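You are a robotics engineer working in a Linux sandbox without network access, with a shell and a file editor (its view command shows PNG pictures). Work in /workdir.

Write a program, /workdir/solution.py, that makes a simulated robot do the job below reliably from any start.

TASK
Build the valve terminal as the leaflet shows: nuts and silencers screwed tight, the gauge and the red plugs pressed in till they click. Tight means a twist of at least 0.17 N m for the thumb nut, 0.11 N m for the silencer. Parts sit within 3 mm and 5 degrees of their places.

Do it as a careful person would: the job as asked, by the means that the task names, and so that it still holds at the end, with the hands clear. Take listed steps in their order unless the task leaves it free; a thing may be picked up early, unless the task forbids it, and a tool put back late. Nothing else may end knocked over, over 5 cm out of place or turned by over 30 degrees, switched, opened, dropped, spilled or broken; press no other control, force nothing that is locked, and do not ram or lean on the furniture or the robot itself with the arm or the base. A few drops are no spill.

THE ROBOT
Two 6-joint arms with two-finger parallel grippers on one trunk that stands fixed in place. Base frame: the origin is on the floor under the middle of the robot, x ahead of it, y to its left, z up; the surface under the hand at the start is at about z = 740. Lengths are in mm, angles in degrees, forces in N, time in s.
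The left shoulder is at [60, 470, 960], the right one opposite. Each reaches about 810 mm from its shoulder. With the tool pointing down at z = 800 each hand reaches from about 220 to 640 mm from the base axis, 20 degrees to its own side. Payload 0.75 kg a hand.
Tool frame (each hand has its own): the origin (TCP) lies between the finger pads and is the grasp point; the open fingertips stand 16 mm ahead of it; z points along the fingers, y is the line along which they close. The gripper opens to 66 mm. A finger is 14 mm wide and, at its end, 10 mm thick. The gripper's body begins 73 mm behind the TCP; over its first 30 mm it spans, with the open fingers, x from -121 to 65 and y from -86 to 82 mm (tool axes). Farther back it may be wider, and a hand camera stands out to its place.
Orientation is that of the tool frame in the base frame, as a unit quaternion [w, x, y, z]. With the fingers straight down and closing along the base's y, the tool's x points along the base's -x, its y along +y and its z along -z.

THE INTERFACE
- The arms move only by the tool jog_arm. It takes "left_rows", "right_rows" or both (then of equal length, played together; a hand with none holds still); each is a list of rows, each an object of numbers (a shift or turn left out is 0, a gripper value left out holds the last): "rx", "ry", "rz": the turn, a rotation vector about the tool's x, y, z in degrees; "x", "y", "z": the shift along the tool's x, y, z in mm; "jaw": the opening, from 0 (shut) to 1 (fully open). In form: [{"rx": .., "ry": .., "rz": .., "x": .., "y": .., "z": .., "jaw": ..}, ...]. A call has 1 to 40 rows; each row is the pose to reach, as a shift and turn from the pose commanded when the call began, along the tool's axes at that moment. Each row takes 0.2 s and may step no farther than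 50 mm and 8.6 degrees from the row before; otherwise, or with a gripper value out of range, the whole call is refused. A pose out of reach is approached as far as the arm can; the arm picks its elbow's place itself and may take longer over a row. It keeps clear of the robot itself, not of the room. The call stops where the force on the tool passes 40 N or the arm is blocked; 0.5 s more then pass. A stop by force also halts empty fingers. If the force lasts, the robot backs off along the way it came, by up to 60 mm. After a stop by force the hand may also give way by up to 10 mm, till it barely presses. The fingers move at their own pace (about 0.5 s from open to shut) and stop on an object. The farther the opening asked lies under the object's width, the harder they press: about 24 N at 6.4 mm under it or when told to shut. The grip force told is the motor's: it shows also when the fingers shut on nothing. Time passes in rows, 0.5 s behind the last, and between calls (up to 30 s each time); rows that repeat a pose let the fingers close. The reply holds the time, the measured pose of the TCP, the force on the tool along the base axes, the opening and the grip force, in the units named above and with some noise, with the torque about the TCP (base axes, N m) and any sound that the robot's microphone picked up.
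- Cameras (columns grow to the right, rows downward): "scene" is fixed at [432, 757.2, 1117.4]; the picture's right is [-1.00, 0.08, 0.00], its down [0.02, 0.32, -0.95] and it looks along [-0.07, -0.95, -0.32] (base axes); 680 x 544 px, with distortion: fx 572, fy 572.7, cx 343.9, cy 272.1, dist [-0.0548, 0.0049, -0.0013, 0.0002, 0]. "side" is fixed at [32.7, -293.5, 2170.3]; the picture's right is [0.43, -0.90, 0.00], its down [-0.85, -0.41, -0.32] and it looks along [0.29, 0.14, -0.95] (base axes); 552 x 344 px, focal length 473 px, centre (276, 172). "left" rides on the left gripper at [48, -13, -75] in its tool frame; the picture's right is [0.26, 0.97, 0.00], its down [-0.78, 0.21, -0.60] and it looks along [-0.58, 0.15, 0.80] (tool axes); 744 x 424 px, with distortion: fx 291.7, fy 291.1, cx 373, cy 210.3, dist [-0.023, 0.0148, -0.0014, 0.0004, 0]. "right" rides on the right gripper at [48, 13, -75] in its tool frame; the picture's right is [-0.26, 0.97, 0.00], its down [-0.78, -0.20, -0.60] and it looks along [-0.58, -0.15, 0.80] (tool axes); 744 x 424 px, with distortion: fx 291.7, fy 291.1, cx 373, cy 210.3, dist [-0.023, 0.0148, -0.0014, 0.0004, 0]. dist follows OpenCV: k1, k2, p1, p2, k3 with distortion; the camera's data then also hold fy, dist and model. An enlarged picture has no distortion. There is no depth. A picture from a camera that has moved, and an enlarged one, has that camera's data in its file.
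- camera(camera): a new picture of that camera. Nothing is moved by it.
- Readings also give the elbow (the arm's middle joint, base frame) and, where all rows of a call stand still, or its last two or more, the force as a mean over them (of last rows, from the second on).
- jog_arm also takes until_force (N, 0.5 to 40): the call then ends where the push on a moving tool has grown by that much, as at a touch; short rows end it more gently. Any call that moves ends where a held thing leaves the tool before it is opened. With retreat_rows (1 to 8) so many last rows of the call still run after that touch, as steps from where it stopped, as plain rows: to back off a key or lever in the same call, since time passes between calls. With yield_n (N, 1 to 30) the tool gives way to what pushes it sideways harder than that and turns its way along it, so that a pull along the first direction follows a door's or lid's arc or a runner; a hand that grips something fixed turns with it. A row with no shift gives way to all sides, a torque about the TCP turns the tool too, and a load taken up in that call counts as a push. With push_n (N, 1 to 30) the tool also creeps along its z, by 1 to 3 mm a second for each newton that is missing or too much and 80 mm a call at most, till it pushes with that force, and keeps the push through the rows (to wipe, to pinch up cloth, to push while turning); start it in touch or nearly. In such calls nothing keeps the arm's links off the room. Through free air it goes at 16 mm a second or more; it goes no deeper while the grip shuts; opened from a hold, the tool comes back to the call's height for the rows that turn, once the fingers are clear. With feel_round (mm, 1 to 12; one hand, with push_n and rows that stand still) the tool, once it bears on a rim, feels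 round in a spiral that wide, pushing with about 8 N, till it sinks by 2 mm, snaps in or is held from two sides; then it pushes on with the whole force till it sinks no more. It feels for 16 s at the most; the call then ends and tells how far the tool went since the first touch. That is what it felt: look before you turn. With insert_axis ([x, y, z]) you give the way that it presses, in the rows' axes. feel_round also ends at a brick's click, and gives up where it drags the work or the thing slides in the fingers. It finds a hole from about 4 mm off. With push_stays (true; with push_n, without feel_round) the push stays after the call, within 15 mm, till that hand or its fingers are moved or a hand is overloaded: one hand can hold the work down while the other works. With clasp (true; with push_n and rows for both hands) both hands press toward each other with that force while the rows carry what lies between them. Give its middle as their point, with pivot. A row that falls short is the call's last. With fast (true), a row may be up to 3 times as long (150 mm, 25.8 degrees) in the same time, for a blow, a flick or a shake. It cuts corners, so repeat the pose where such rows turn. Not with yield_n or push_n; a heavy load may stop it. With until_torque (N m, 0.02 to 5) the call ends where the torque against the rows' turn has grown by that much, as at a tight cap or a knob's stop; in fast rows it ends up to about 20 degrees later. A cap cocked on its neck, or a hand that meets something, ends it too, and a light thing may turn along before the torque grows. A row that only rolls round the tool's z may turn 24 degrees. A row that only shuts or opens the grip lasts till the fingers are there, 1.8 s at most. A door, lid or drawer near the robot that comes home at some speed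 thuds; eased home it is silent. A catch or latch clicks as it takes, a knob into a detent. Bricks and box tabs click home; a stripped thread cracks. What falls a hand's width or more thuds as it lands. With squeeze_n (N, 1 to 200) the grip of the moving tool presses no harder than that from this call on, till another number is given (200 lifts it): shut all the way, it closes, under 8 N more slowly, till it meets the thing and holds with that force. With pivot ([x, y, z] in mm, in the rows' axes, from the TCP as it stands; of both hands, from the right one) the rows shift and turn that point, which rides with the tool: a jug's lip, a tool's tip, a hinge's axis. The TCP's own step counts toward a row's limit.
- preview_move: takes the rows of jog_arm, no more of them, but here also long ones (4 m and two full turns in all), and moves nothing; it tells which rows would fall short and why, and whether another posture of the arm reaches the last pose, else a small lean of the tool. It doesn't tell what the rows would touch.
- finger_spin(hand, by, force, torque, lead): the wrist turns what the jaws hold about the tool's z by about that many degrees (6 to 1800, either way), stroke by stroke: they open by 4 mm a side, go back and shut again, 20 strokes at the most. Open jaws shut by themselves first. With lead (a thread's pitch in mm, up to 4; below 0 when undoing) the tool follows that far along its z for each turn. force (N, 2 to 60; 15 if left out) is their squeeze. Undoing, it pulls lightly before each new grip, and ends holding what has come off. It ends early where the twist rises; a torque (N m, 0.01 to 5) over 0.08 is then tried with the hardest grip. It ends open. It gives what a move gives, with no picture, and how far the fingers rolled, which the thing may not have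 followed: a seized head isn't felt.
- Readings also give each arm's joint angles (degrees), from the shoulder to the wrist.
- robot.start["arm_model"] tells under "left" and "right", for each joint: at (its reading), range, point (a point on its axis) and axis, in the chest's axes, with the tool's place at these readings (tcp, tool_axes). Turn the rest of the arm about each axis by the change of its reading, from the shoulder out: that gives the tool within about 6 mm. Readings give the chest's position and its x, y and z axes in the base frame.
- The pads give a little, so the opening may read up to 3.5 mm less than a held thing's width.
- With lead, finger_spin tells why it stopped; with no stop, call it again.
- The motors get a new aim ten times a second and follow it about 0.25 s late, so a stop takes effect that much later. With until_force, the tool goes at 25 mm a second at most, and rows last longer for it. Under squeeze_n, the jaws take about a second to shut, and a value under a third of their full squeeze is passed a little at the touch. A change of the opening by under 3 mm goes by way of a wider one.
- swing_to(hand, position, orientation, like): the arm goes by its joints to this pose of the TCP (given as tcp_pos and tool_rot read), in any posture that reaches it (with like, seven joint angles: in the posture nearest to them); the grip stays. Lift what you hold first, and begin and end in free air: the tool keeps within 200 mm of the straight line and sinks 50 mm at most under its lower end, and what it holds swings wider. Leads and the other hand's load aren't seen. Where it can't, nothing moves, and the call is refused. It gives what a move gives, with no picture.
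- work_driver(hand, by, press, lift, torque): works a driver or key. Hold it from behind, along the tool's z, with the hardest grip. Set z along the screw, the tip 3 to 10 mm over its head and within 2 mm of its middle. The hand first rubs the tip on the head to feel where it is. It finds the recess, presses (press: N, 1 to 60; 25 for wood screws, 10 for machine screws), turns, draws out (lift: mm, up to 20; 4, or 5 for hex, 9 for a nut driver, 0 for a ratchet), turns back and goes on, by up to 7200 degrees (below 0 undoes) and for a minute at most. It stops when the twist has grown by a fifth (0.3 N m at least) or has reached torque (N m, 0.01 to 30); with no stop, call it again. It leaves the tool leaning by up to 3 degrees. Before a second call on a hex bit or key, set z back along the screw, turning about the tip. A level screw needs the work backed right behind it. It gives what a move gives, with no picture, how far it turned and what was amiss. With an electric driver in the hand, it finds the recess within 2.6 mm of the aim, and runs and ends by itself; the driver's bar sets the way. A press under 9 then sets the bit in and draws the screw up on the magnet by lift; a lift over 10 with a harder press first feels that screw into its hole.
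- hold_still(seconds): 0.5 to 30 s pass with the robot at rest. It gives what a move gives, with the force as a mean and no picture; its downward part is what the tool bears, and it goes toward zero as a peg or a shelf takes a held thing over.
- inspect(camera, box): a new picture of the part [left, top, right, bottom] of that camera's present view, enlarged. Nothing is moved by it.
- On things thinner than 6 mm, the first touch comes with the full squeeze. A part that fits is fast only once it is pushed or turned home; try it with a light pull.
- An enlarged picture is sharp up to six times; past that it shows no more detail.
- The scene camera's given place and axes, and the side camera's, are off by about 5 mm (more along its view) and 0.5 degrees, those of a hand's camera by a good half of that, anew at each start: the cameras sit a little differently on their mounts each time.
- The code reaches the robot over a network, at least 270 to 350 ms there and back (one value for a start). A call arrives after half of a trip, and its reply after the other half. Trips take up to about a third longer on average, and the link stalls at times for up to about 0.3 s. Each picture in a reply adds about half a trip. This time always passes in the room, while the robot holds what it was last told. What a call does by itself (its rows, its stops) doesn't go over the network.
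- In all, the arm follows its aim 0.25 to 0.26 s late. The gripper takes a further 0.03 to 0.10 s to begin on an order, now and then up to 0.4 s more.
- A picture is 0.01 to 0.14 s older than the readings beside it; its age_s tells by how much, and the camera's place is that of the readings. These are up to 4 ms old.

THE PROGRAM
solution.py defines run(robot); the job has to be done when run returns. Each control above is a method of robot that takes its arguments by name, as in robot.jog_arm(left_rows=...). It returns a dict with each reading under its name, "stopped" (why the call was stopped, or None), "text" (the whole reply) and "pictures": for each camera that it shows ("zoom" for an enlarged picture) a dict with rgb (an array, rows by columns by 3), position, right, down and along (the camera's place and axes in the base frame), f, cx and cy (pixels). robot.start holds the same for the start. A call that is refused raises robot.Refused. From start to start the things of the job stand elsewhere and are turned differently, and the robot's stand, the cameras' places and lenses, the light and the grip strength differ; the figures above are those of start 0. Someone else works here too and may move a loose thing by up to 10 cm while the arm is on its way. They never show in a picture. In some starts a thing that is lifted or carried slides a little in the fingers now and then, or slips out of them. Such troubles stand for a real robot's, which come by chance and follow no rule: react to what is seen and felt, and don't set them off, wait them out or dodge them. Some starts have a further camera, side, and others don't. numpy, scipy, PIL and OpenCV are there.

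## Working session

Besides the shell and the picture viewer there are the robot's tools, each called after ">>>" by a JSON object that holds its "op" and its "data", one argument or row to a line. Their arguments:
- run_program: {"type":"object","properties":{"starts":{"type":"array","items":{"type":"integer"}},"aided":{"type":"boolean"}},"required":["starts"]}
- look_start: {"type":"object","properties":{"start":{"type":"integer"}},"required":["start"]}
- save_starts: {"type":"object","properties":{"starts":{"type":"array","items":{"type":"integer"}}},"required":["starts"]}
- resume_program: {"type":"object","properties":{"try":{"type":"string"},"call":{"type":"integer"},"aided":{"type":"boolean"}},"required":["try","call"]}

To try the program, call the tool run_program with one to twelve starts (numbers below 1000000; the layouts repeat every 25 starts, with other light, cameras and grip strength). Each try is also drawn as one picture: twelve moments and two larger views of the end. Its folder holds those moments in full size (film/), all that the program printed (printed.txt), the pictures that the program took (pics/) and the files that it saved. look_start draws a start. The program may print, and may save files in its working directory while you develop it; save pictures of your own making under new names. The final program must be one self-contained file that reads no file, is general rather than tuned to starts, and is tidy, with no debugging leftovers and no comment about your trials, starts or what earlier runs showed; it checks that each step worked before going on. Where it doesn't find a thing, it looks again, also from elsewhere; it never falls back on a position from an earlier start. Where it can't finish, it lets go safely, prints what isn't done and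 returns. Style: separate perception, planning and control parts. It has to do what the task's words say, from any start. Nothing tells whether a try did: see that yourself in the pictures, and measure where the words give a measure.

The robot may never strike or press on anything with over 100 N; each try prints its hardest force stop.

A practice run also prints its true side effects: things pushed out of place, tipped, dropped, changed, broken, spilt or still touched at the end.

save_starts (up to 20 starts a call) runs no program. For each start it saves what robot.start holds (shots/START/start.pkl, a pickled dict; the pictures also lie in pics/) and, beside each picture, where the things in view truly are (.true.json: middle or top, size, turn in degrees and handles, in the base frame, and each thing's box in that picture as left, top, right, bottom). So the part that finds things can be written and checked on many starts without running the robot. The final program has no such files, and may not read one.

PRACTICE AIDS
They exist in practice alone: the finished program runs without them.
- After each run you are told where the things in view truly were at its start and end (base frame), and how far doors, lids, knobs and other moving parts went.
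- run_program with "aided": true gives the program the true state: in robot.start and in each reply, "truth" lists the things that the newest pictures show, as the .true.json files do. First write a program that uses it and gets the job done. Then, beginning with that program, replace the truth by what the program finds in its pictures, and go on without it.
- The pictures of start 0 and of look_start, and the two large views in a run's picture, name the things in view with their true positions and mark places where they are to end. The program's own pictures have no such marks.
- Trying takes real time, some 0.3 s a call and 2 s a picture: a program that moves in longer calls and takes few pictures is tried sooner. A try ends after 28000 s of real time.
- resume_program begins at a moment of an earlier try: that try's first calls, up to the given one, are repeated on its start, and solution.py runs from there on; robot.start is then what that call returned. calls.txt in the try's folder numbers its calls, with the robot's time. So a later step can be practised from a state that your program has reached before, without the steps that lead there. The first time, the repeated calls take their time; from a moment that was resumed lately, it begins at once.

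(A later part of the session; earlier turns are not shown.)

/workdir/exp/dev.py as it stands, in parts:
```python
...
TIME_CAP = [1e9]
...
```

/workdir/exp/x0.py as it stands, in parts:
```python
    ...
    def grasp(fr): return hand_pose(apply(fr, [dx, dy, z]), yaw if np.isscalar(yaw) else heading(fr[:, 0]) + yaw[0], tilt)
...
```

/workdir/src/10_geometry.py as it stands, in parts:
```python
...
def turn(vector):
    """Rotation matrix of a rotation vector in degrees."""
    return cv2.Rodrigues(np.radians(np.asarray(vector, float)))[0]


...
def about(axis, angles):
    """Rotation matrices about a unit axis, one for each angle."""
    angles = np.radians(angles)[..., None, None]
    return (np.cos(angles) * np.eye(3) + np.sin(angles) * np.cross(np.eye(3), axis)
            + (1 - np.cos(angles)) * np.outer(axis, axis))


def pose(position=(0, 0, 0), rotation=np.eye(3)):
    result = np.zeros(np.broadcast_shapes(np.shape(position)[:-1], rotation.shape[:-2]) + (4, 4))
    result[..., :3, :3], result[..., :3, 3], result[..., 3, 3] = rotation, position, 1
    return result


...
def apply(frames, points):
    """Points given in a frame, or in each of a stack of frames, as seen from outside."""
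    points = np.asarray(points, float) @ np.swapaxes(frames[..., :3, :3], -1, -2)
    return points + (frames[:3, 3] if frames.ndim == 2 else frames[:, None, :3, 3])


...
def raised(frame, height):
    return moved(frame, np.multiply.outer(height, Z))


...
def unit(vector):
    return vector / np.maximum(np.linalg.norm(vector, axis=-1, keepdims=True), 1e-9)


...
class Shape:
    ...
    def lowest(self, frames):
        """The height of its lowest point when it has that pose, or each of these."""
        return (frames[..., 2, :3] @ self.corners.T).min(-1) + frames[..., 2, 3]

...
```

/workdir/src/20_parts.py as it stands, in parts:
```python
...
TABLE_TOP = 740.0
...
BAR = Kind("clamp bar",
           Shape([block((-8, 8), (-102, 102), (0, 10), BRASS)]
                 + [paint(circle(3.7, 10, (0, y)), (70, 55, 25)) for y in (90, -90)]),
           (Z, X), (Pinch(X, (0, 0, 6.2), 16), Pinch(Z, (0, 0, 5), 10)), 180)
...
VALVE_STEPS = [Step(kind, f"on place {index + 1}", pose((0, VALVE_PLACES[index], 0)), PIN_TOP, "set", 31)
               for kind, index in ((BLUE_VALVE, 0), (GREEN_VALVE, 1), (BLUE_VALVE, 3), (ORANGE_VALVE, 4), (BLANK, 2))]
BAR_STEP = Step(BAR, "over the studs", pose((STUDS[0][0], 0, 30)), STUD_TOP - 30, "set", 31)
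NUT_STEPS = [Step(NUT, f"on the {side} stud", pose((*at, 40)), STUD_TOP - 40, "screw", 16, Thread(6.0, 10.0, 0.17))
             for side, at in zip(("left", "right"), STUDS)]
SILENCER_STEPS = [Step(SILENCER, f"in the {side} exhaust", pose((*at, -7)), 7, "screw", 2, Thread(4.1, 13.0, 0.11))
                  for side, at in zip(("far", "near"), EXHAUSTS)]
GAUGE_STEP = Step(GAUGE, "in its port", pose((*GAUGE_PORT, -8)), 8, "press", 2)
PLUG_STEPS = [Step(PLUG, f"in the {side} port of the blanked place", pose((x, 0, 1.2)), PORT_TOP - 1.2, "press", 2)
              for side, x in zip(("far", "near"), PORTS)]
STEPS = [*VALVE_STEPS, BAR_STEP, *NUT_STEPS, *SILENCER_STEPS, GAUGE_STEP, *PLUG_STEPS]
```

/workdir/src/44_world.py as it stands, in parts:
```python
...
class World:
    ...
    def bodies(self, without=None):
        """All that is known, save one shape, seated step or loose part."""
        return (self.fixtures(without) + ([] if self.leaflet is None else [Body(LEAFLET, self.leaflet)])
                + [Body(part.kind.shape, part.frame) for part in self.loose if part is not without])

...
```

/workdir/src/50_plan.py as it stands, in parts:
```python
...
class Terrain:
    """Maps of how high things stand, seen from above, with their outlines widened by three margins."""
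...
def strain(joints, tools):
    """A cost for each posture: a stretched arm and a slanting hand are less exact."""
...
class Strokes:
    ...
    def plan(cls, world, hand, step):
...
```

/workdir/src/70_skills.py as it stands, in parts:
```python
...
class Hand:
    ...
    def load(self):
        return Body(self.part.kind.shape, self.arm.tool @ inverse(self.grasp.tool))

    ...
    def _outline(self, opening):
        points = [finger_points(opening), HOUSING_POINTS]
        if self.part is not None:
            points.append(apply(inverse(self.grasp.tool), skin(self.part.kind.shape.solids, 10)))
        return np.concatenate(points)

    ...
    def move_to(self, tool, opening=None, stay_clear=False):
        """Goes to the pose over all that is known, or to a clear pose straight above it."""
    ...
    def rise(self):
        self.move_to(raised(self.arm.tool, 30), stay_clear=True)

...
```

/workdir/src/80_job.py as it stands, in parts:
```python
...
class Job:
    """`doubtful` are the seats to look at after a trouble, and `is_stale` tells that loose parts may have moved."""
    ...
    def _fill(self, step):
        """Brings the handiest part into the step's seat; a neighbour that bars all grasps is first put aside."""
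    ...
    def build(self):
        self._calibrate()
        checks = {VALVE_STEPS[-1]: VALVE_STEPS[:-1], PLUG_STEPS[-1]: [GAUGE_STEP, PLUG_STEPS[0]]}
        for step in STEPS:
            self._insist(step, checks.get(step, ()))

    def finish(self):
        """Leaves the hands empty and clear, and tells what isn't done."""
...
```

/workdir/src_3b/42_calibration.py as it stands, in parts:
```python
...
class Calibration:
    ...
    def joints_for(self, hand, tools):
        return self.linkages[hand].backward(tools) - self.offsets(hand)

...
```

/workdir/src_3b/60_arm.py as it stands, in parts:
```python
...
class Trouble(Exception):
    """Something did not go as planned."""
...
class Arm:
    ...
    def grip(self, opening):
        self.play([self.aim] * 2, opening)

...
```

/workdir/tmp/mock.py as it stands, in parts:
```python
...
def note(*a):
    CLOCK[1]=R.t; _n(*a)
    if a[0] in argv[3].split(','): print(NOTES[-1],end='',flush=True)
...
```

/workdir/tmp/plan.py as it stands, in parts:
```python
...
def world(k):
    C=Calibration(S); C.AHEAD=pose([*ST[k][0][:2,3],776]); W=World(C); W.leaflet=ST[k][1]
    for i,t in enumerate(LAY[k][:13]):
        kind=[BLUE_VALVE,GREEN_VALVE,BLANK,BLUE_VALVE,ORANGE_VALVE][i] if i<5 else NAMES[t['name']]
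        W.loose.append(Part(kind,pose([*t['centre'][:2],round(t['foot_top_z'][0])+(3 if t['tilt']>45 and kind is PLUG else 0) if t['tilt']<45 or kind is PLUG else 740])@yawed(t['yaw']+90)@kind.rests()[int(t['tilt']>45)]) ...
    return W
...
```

```bash
cd /workdir; cat > exp/recover.py <<'EOF'

TIME_CAP[0] = 1750
class DropJob(Job):
    def _complete(self, step):
        if step not in self.world.seated:
            self._fill(step)
    def _take(self, plan):
        hand = Job._take(self, plan)
        if plan.step in self.to_drop:
            self.to_drop.remove(plan.step)
            W, rng, kind = self.world, self.rng, plan.kind
            at = hand.load.frame[:3, 3].copy()
            away = np.linalg.norm((at - hand.arm.linkage.shoulder)[:2])
            if away > 580: at = at + (away - 580) * unit((hand.arm.linkage.shoulder - at) * [1, 1, 0])
            if kind is not BAR and rng.random() < 0.4:
                goal = (W.station @ plan.step.seat)[:3, 3]
                at = at + rng.uniform(0, 0.6) * (goal - at)
            for _ in range(80):
                a = rng.uniform(0, 2 * np.pi)
                R = turn(rng.uniform(25, 50) * np.array([np.cos(a), np.sin(a), 0])) @ about(Z, rng.uniform(-40, 40)) @ hand.load.frame[:3, :3]
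                if kind is BAR: R = about(Z, rng.uniform(-20, 20)) @ hand.load.frame[:3, :3] @ about(Y, rng.uniform(-45, 45))
                frame = pose((at[0], at[1], 0), R)
                frame = raised(frame, TABLE_TOP + rng.uniform(25, 40) - kind.shape.lowest(frame))
                tool = frame @ hand.grasp.tool
                if np.isfinite(strain(hand.arm.joints_for(tool), tool)): break
            else: tool = hand.arm.tool
            gap = Terrain(W.bodies()).gap(apply(tool, hand._outline(66)), Terrain.NEAR)
            if gap < 10: tool = raised(tool, 10 - gap)
            hand.move_to(tool)
            hand.arm.grip(66)
            hand.rise()
            note('DROPPED', kind.name, at)
            hand.part = None
            raise Trouble('injected drop')
        return hand
def job(robot):
    J = DropJob(robot)
    seed = int(abs(robot.start['left_tcp_pos'][0] * 10 + robot.start['right_tcp_pos'][1] * 1000 + robot.start['right_tcp_pos'][2] * 10))
    J.rng = rng = np.random.default_rng(seed)
    if rng.random() < 0.55:
        STEPS[:] = [*VALVE_STEPS, BAR_STEP]
        J.to_drop = list(STEPS)
    else:
        STEPS[:] = [*NUT_STEPS, *SILENCER_STEPS, GAUGE_STEP, *PLUG_STEPS]
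        J.to_drop = list(STEPS)
    try: J.build()
    except Trouble as trouble: print(f"Stopped: {trouble}.")
    J.finish()
EOF
./mk exp/recover.py; cat src/44*.py src/46*.py; cat tmp/mock.py | head -80
```

```text
# ======================================================================================
# Perception: what is known of the table
# ======================================================================================

@dataclass(eq=False)
class Part:
    """A loose part. One that `may_have_tumbled` has to be studied from several sides before it is taken."""
    kind: Kind
    frame: np.ndarray
    may_have_tumbled: bool = False

    @property
    def middle(self):
        return apply(self.frame, self.kind.shape.middle)

    @property
    def outline(self):
        return apply(self.frame, skin(self.kind.shape.solids, 12))

    @property
    def is_upright(self):
        return self.frame[2, 2] > 0.9


class World:
    """The station, the leaflet and the loose parts.

    `seated` tells for each step whose part is in place how far above its seat it stands. `turned_home` holds the
    steps whose parts have been screwed down, and `fast` those whose parts have clicked in or been found tight.
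    `failed_picks` are the poses in which a hand has not got hold of a part, and `mirages` are parts that a close look
    has not found where they seemed to be."""

    def __init__(self, calibration):
        self.calibration = calibration
        self.leaflet = None
        self.loose = []
        self.seated = {}
        self.turned_home = set()
        self.fast = set()
        self.failed_picks = []
        self.mirages = []

    @property
    def station(self):
        return self.calibration.station

    def fixtures(self, without=None):
        return ([Body(shape, self.station) for shape in (MANIFOLD, BENCH) if shape is not without]
                + [Body(step.kind.shape, self.station @ raised(step.seat, height))
                   for step, height in self.seated.items() if step is not without])

    def bodies(self, without=None):
        """All that is known, save one shape, seated step or loose part."""
        return (self.fixtures(without) + ([] if self.leaflet is None else [Body(LEAFLET, self.leaflet)])
                + [Body(part.kind.shape, part.frame) for part in self.loose if part is not without])

    def wanted(self, kind):
        """How many parts of this kind should still lie about."""
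        return sum(step.kind is kind and step not in self.seated for step in STEPS)

    def loose_of(self, kind):
        return [part for part in self.loose if part.kind is kind]

    def astray(self, step):
        """The loose parts of the step's kind that lie on its seat, though not as they should."""
        seat = apply(self.station @ step.seat, step.kind.shape.middle)
        return [part for part in self.loose_of(step.kind) if np.linalg.norm((part.middle - seat)[:2]) < 13]

    def expect_seated(self, step):
        """Takes the step's part to be in place till a look tells otherwise."""
        self.loose = [part for part in self.loose if part not in self.astray(step)]
        self.seated.setdefault(step, step.start_height)

    def see_height(self, step, height):
        """A picture is less exact than a count of turns, so it overrules only one that is clearly wrong."""
        if step.thread and abs(height - self.seated[step]) > 2.5:
            self.seated[step] = float(np.clip(height - 0.5, 0, step.start_height))

    def unseat(self, step, offset):
        """The step's part is not in place: it lies at that pose in the seat's frame, or (None) somewhere else."""
        del self.seated[step]
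        self.turned_home.discard(step)
        self.fast.discard(step)
        if offset is not None:
            self.loose.append(Part(step.kind, self.station @ step.seat @ offset, may_have_tumbled=True))

    def is_done(self, step):
        return step in self.seated and (step.fixing == "set" or step in self.fast)

    def neighbours(self, part):
        """The loose parts that lie near enough to this one to be in a hand's way, the nearest first."""
        gaps = {other: np.linalg.norm(other.outline[:, None] - part.outline, axis=2).min()
                for other in self.loose if other is not part}
        return sorted((other for other in gaps if gaps[other] < 100), key=gaps.get)

    def lacking(self, part):
        """The world as it would be without that loose part."""
        world = copy.copy(self)
        world.loose = [other for other in self.loose if other is not part]
        return world

    def levels_under(self, eye, ray):
        """The heights of the level faces on which a thing may rest that is seen along the ray."""
        levels = []
        for solid in MANIFOLD.solids[:2] + BENCH.solids[1::-1]:
            level = apply(self.station, solid.top[0])[2]
            point = apply(inverse(self.station), eye + ray * (level + 12 - eye[2]) / ray[2])[:2]
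            inside = min(np.min(point - solid.top[0, :2]), np.min(solid.top[2, :2] - point))
            levels += [level] * bool(inside > -3)
            if inside > 15:
                break
        return levels

    def take_stock(self, views):
        """Finds the leaflet, keeps the loose parts that still show where they were and finds the others anew."""
        has_looked_before = bool(self.loose or self.seated)
        found = find_leaflet(views, self.station)
        self.leaflet = self.leaflet if found is None else found
        if self.leaflet is not None:
            for view in views:
                view.add(Body(LEAFLET, self.leaflet), colours_known=False)
        self.loose = [part for part in self.loose if still_shows(views, part.kind.shape, part.frame)]
        for view, part in itertools.product(views, self.loose):
            view.add(Body(part.kind.shape, part.frame))
        for kind in KINDS:
            mirages = [part.middle for part in self.mirages if part.kind is kind]
            frames = find_parts(views, kind, self.wanted(kind) - len(self.loose_of(kind)), self.levels_under, mirages)
            self.loose += [Part(kind, frame, may_have_tumbled=has_looked_before) for frame in frames]


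# ======================================================================================
# Perception: what a hand's camera shows
# ======================================================================================

@dataclass
class Shot:
    """Pictures taken from one place, the wide one first, with the camera's pose and the fingers that show in them."""
    pictures: list
    camera: np.ndarray
    fingers: Body

    def view(self, bodies):
        """The wide picture, in which to look for what these bodies don't explain."""
        view = View(self.pictures[0], self.camera)
        for body in [self.fingers] + bodies:
            view.add(body, colours_known=body is not self.fingers and body.shape is not LEAFLET)
        return view

    def _in_view(self, bodies):
        """The bodies and the fingers in the camera's frame."""
        return [Body(body.shape, inverse(self.camera) @ body.frame) for body in bodies + [self.fingers]]

    def fit(self, shape, guess, prior, others, slack, pictures=None):
        """Fits a shape; `guess` and `others` are given in the base frame, the fit in the camera's."""
        back = inverse(self.camera)
        fit = fit_shape(pictures or self.pictures, shape, back @ guess, prior, self._in_view(others), back[:3, 2], slack)
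        note_fit(self, shape, back @ guess, fit, self._in_view(others))
        return fit

    def fit_part(self, kind, guess, doubt, others, slack, axes=np.eye(3)):
        """Fits a part from a guess with that doubt along these axes; returns its pose and the share of edges that show.

        The bar's ends are looked for all along it, and the gauge's turn is read off its dial."""
        into_part = np.kron(np.eye(2), guess[:3, :3].T @ axes)
        fit_from = functools.partial(self.fit, kind.shape, prior=into_part @ spread(*doubt) @ into_part.T, others=others,
                                     slack=max(slack, 2 * doubt[0]), pictures=self.pictures[::-1])
        fit = fit_from(guess)
        slide = bar_slide(self.pictures[0], fit.frame, self._in_view(others)) if kind is BAR else 0
        if abs(slide) > 3:
            note("slide", slide)
            slid = fit_from(self.camera @ fit.frame @ pose(slide * Y))
            fit = slid if slid.support > fit.support + 0.03 else fit
        shows_dial = kind is GAUGE and fit.frame[:3, 2] @ unit(fit.frame[:3, 3]) < -0.3
        frame = fit.frame @ yawed(dial_turn(self.pictures[-1], fit.frame) if shows_dial else 0)
        return self.camera @ frame, fit.support * (fit.samples >= 40)

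    def find_part(self, kind, guess, doubts, others, slack, axes=np.eye(3), enough=0.72):
        """Fits a part with more and more doubt till enough of it shows; the least doubt is favoured.

        Returns the best pose and its merit, or None and nought."""
        best, best_merit = None, 0.0
        for index, doubt in enumerate(doubts):
            frame, support = self.fit_part(kind, guess, doubt, others, slack, axes)
            if (merit := support - 0.12 * bool(index)) > max(best_merit, 0.45):
                best, best_merit = frame, merit
            if best_merit > enough:
                break
        return best, best_merit


def studied_pose(shots, part, others):
    """How the part lies, by its colours and its edges in shots from several sides; None when it doesn't show there.

    A pose in which it would hover over all other things counts for less."""
    kind, terrain, best, best_merit = part.kind, Terrain(others), None, 0.7
    for match in PoseSearch([shot.view(others) for shot in shots], kind, part.frame).matches():
        frame = match.frame
        if kind is BAR and frame[2, 2] < 0:
            frame = frame @ pose(2 * BAR.shape.middle, about(Y, 180))
        fits = [shot.fit_part(kind, frame, (2, 2, 2, 3, 3, 3), others, 4) for shot in shots]
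        hovering = np.median([terrain.gap(apply(frame, kind.shape.corners), Terrain.TIGHT) for frame, _ in fits])
        merit = np.mean([support for _, support in fits]) + 0.5 * match.quality - 0.025 * max(hovering - 2, 0)
        note("studied", kind.name, angle_between(frame[:3, 2], Z), match.score, match.quality, [round(float(s), 2) for _, s in fits], merit)
        if match.quality > 0.1 and merit > best_merit:
            best, best_merit = max(fits, key=lambda fit: fit[1])[0], merit
    return best


class Eye:
    """What the camera on one hand tells of the station, of a loose part and of the part in the hand."""

    CONVINCING = 0.8

    def __init__(self, robot, arm, world):
        self.robot, self.arm, self.world = robot, arm, world
        self.hand, self.calibration = arm.hand, world.calibration
        self.mat_colour = np.array(MAT)
        self.shot = None

    def shoot(self, focus=None, margin=14.0):
        """Takes a picture, and an enlarged one of what it shows of the body in focus."""
        wide, arm = Picture(self.robot.camera(camera=self.hand)["pictures"][self.hand]), self.arm
        arm.joints = self.calibration.joints_of_picture(self.hand, wide, arm.joints)
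        if wide.mat_colour() is not None:
            self.mat_colour = wide.mat_colour()
        camera, pictures = self.calibration.camera(self.hand, arm.joints), [wide]
        if focus is not None:
            shape = focus.shape
            around = shape.middle + (shape.corners - shape.middle) * (1 + margin / shape.radius)
            pixels = wide.project(apply(inverse(camera) @ focus.frame, around))
            pictures += self._enlarged(wide.size, pixels[wide.shows(pixels, -40)])
        for picture in pictures:
            picture.balance(self.mat_colour)
        self.shot = Shot(pictures, camera, Body(Shape(finger_solids(arm.opening)), arm.tool))
        return self.shot

    def _enlarged(self, whole, pixels):
        """A picture of what lies round these pixels, unless they fill most of the whole."""
        share = np.max(np.ptp(pixels, axis=0) / whole) if len(pixels) else 1.0
        if share > 0.85:
            return []
        size = whole * max(share, 1 / 6)
        corner = np.clip((pixels.min(0) + pixels.max(0) - size) / 2, 0, whole - size)
        box = np.r_[corner, corner + size].round().astype(int).tolist()
        return [Picture(self.robot.inspect(camera=self.hand, box=box)["pictures"]["zoom"])]

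    def station(self, held=()):
        """The station's pose as the last shot shows it, or None. Each sighting improves the calibration."""
        shot = self.shot
        if self.calibration.knows(self.hand):
            seen, prior = self.calibration.expect(self.hand, self.arm.joints)
        else:
            seen, prior = find_port_grid(shot.pictures[0], shot.camera), spread(4, 4, 8, 5, 8, 2)
            if seen is None:
                return None
        for slack in (2 * np.sqrt(prior[0, 0] + prior[1, 1]), 3):
            shift = shot.camera @ seen @ inverse(self.world.station)
            others = [Body(body.shape, shift @ body.frame) for body in self.world.fixtures(without=MANIFOLD)]
            fit = shot.fit(MANIFOLD, shot.camera @ seen, prior, others + list(held), slack)
            seen = fit.frame
            if slack < 4 and fit.support > 0.72:
                self.calibration.learn(self.hand, self.arm.joints, fit)
                shot.camera, shot.fingers.frame = self.calibration.camera(self.hand, self.arm.joints), self.arm.tool
                return shot.camera @ fit.frame
        return None

    def loose_part(self, part):
        """Where a loose part lies, from near by, and whether that is convincing; None when it is not there."""
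        shot = self.shoot(Body(part.kind.shape, part.frame))
        frame, merit = shot.find_part(part.kind, part.frame, ((5, 5, 1.5, 0.4, 0.4, 5), (6, 6, 2.5, 4, 4, 8)),
                                      self.world.bodies(without=part), 10, enough=self.CONVINCING)
        note_truth("loose", part.kind, frame, self)
        return frame, merit > self.CONVINCING

    def shoot_load(self, load):
        self.shoot(load, margin=18)

    def station_past(self, load):
        """The station's pose in a new shot of the held part, or else the pose that is known."""
        in_tool = inverse(self.arm.tool) @ load.frame
        self.shoot_load(load)
        station = self.station([Body(load.shape, self.arm.tool @ in_tool)])
        return self.world.station if station is None else station

    def held_part(self, kind, guess):
        """Where the last shot shows the part in the hand; None when it doesn't."""
        tool = self.arm.tool
        doubts = ((1.5, 0.7, 0.7 if kind.is_round else 1.5, 0.7, 2, 2), (5, 1.5, 5, 2, 10, 6))
        frame, _ = self.shot.find_part(kind, guess, doubts, self.world.bodies(), 3, tool[:3, :3])
        if frame is not None and kind in (NUT, PLUG):
            # The fingers hide its sides, so the picture gives its direction but not its distance.
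            middle, expected = (apply(place, kind.shape.middle) for place in (frame, guess))
            ray = middle - self.shot.camera[:3, 3]
            frame = moved(frame, ray * ((expected - middle) @ tool[:3, 2]) / (ray @ tool[:3, 2]))
        note_truth("held", kind, frame, self)
        return frame

    def seated_part(self, step):
        """The pose of the step's part in the frame of its seat; None when it isn't near where it should be."""
        place = raised(step.seat, self.world.seated[step])
        shot = self.shoot(Body(step.kind.shape, self.world.station @ place))
        station = self.station()
        station = self.world.station if station is None else station
        frame, _ = shot.find_part(step.kind, station @ place, ((0.4, 0.4, 2, 1.5, 1.5, 1.5), (4, 4, 6, 8, 8, 8)),
                                  self.world.bodies(without=step), 3)
        note_truth("seat", step.kind, frame, self)
        return None if frame is None else inverse(station @ step.seat) @ frame
import sys,glob
argv=sys.argv; __name__='x'
exec(open('tmp/plan.py').read().replace("src/[1-5]*.py","src/[1-8]*.py"))
K,PF=int(argv[1]),float(argv[2]); rng=np.random.default_rng(K)
TW=world(K); ST0=TW.station
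class Mock:
    Refused=ValueError
    def __init__(s):
        s.start=S; s.L=TW.calibration.linkages; s.t=0
        s.q={h:np.delete(S[h+'_joint angles'],2) for h in HANDS}; s.aim={h:s.q[h].copy() for h in HANDS}
        s.w={h:66. for h in HANDS}; s.held={h:None for h in HANDS}; s.shut={h:False for h in HANDS}; s.fixed={}; s.tq=0; s.heard=None
    def tool(s,h): return s.L[h].forward(s.q[h])
    def seat_of(s,p):
        for st in STEPS:
            if st.kind is p.kind and np.hypot(*(inverse(ST0@st.seat)@p.frame)[:2,3])<2.5: return st
    def go(s,h,aim):
        s.aim[h]=aim; a=Arm.__new__(Arm); a.linkage=s.L[h]
        q=np.clip(s.q[h],aim+a._lag(1,aim),aim+a._lag(-1,aim))+rng.normal(0,.02,6); old=s.q[h]; s.q[h]=q; s.tq=0.06
        if s.held[h]:
            p,g=s.held[h]; fr=s.tool(h)@g; st=s.seat_of(p)
            if p in s.fixed:
                s.fixed[p]-=(q[5]-old[5])*s.L[h].sense[5]/360
                if s.fixed[p]<0: s.fixed[p]=0; s.tq=0.33
                p.frame=raised(ST0@st.seat,s.fixed[p]); return
            floor=(ST0@st.seat)[2,3]+st.start_height if st else 740; low=apply(fr,p.kind.shape.corners)[:,2].min()
            if low<floor:
                s.q[h]=s.L[h].backward(raised(s.tool(h),floor-low),q); fr=s.tool(h)@g
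                if st and st.thread: s.fixed[p]=st.thread.length
            p.frame=fr
    def reply(s,stopped=None):
        r={'stopped':stopped,'time':s.t,'text':'','heard':s.heard}; s.heard=None
        for h in HANDS:
            T=s.tool(h); r.update({h+'_tcp_pos':T[:3,3],h+'_tool_rot':quaternion(T[:3,:3]),h+'_joint angles':np.insert(s.q[h],2,0),h+'_gripper_width':s.w[h],h+'_finger_force':24*s.shut[h],h+'_wrist_torque':[0,0,s.tq]})
        return r
    def swing_to(s,hand,position,orientation,like):
        aim=np.delete(like,2); s.t+=1.2+np.abs(aim-s.aim[hand]).max()/60; s.go(hand,aim); return s.reply()
    def drop(s,h):
        p=s.held[h][0]; s.held[h]=None; st=s.seat_of(p)
        if p in s.fixed: return
        if st and p.frame[2,3]<(ST0@st.seat)[2,3]+st.entry: 
            p.frame=raised(ST0@st.seat,st.start_height)
            if st.thread: s.fixed[p]=st.thread.length
        elif apply(p.frame,p.kind.shape.corners)[:,2].min()>743: p.frame=pose((rng.uniform(300,520),rng.uniform(150,230),740))
    def jog_arm(s,until_torque=None,push_n=None,feel_round=None,insert_axis=None,**kw):
        (key,rows),=kw.items(); h=key[:-5]; assert 1<=len(rows)<=40,len(rows); T=s.L[h].forward(s.aim[h]); last=np.zeros(6); s.t+=.85
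        if feel_round:
            s.t+=6; p=s.held[h][0]; st=s.seat_of(p)
            if st:
                s.go(h,s.L[h].backward(raised(T,-20),s.aim[h])); s.aim[h]=s.q[h]
                if st.fixing=='press': s.heard='snap'
            return s.reply('it sank' if st else None)
        for row in rows:
            tw=np.array([row.get(k,0) for k in ('x','y','z','rx','ry','rz')]); s.t+=.2
            pure=not tw[:5].any()
            if pure: assert abs(tw[5]-last[5])<=24
            else:
                d=pose_twist(inverse(twist_pose(last))@twist_pose(tw)); assert np.linalg.norm(d[:3])<=50 and np.linalg.norm(d[3:])<=8.6,d
            last=tw; s.go(h,s.L[h].backward(T@twist_pose(tw),s.aim[h]))
            if 'jaw' in row:
                s.shut[h]=row['jaw']==0
                if row['jaw']>0:
                    s.w[h]=66*row['jaw']
                    if s.held[h]: s.drop(h)
                else:
                    s.w[h]=0
                    for p in TW.loose:
                        g=inverse(s.tool(h))@p.frame; c=apply(g,p.kind.shape.corners)
                        if np.linalg.norm(apply(g,p.kind.shape.middle))<32:
                            s.w[h]=min((pi.width for pi in p.kind.pinches),key=lambda w:abs(w-np.ptp(c[:,1])))-.8; s.held[h]=(p,g); break
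            if until_torque and s.tq>.2: s.aim[h]=s.q[h]; return s.reply('the torque grew by the amount asked')
        if s.held[h] and s.held[h][0] not in s.fixed and rng.random()<PF/3:
            s.drop(h); s.w[h]=0; s.aim[h]=s.q[h]; return s.reply('the held thing left the tool')
        return s.reply()
R=Mock()
def near(kind,frame,tol=12):
    if rng.random()<PF: return None
    ps=[p for p in TW.loose if p.kind is kind and np.linalg.norm(apply(p.frame,kind.shape.middle)-apply(frame,kind.shape.middle))<tol]
    if not ps: return None
    f=ps[0].frame
    if kind.alike!=360:
```

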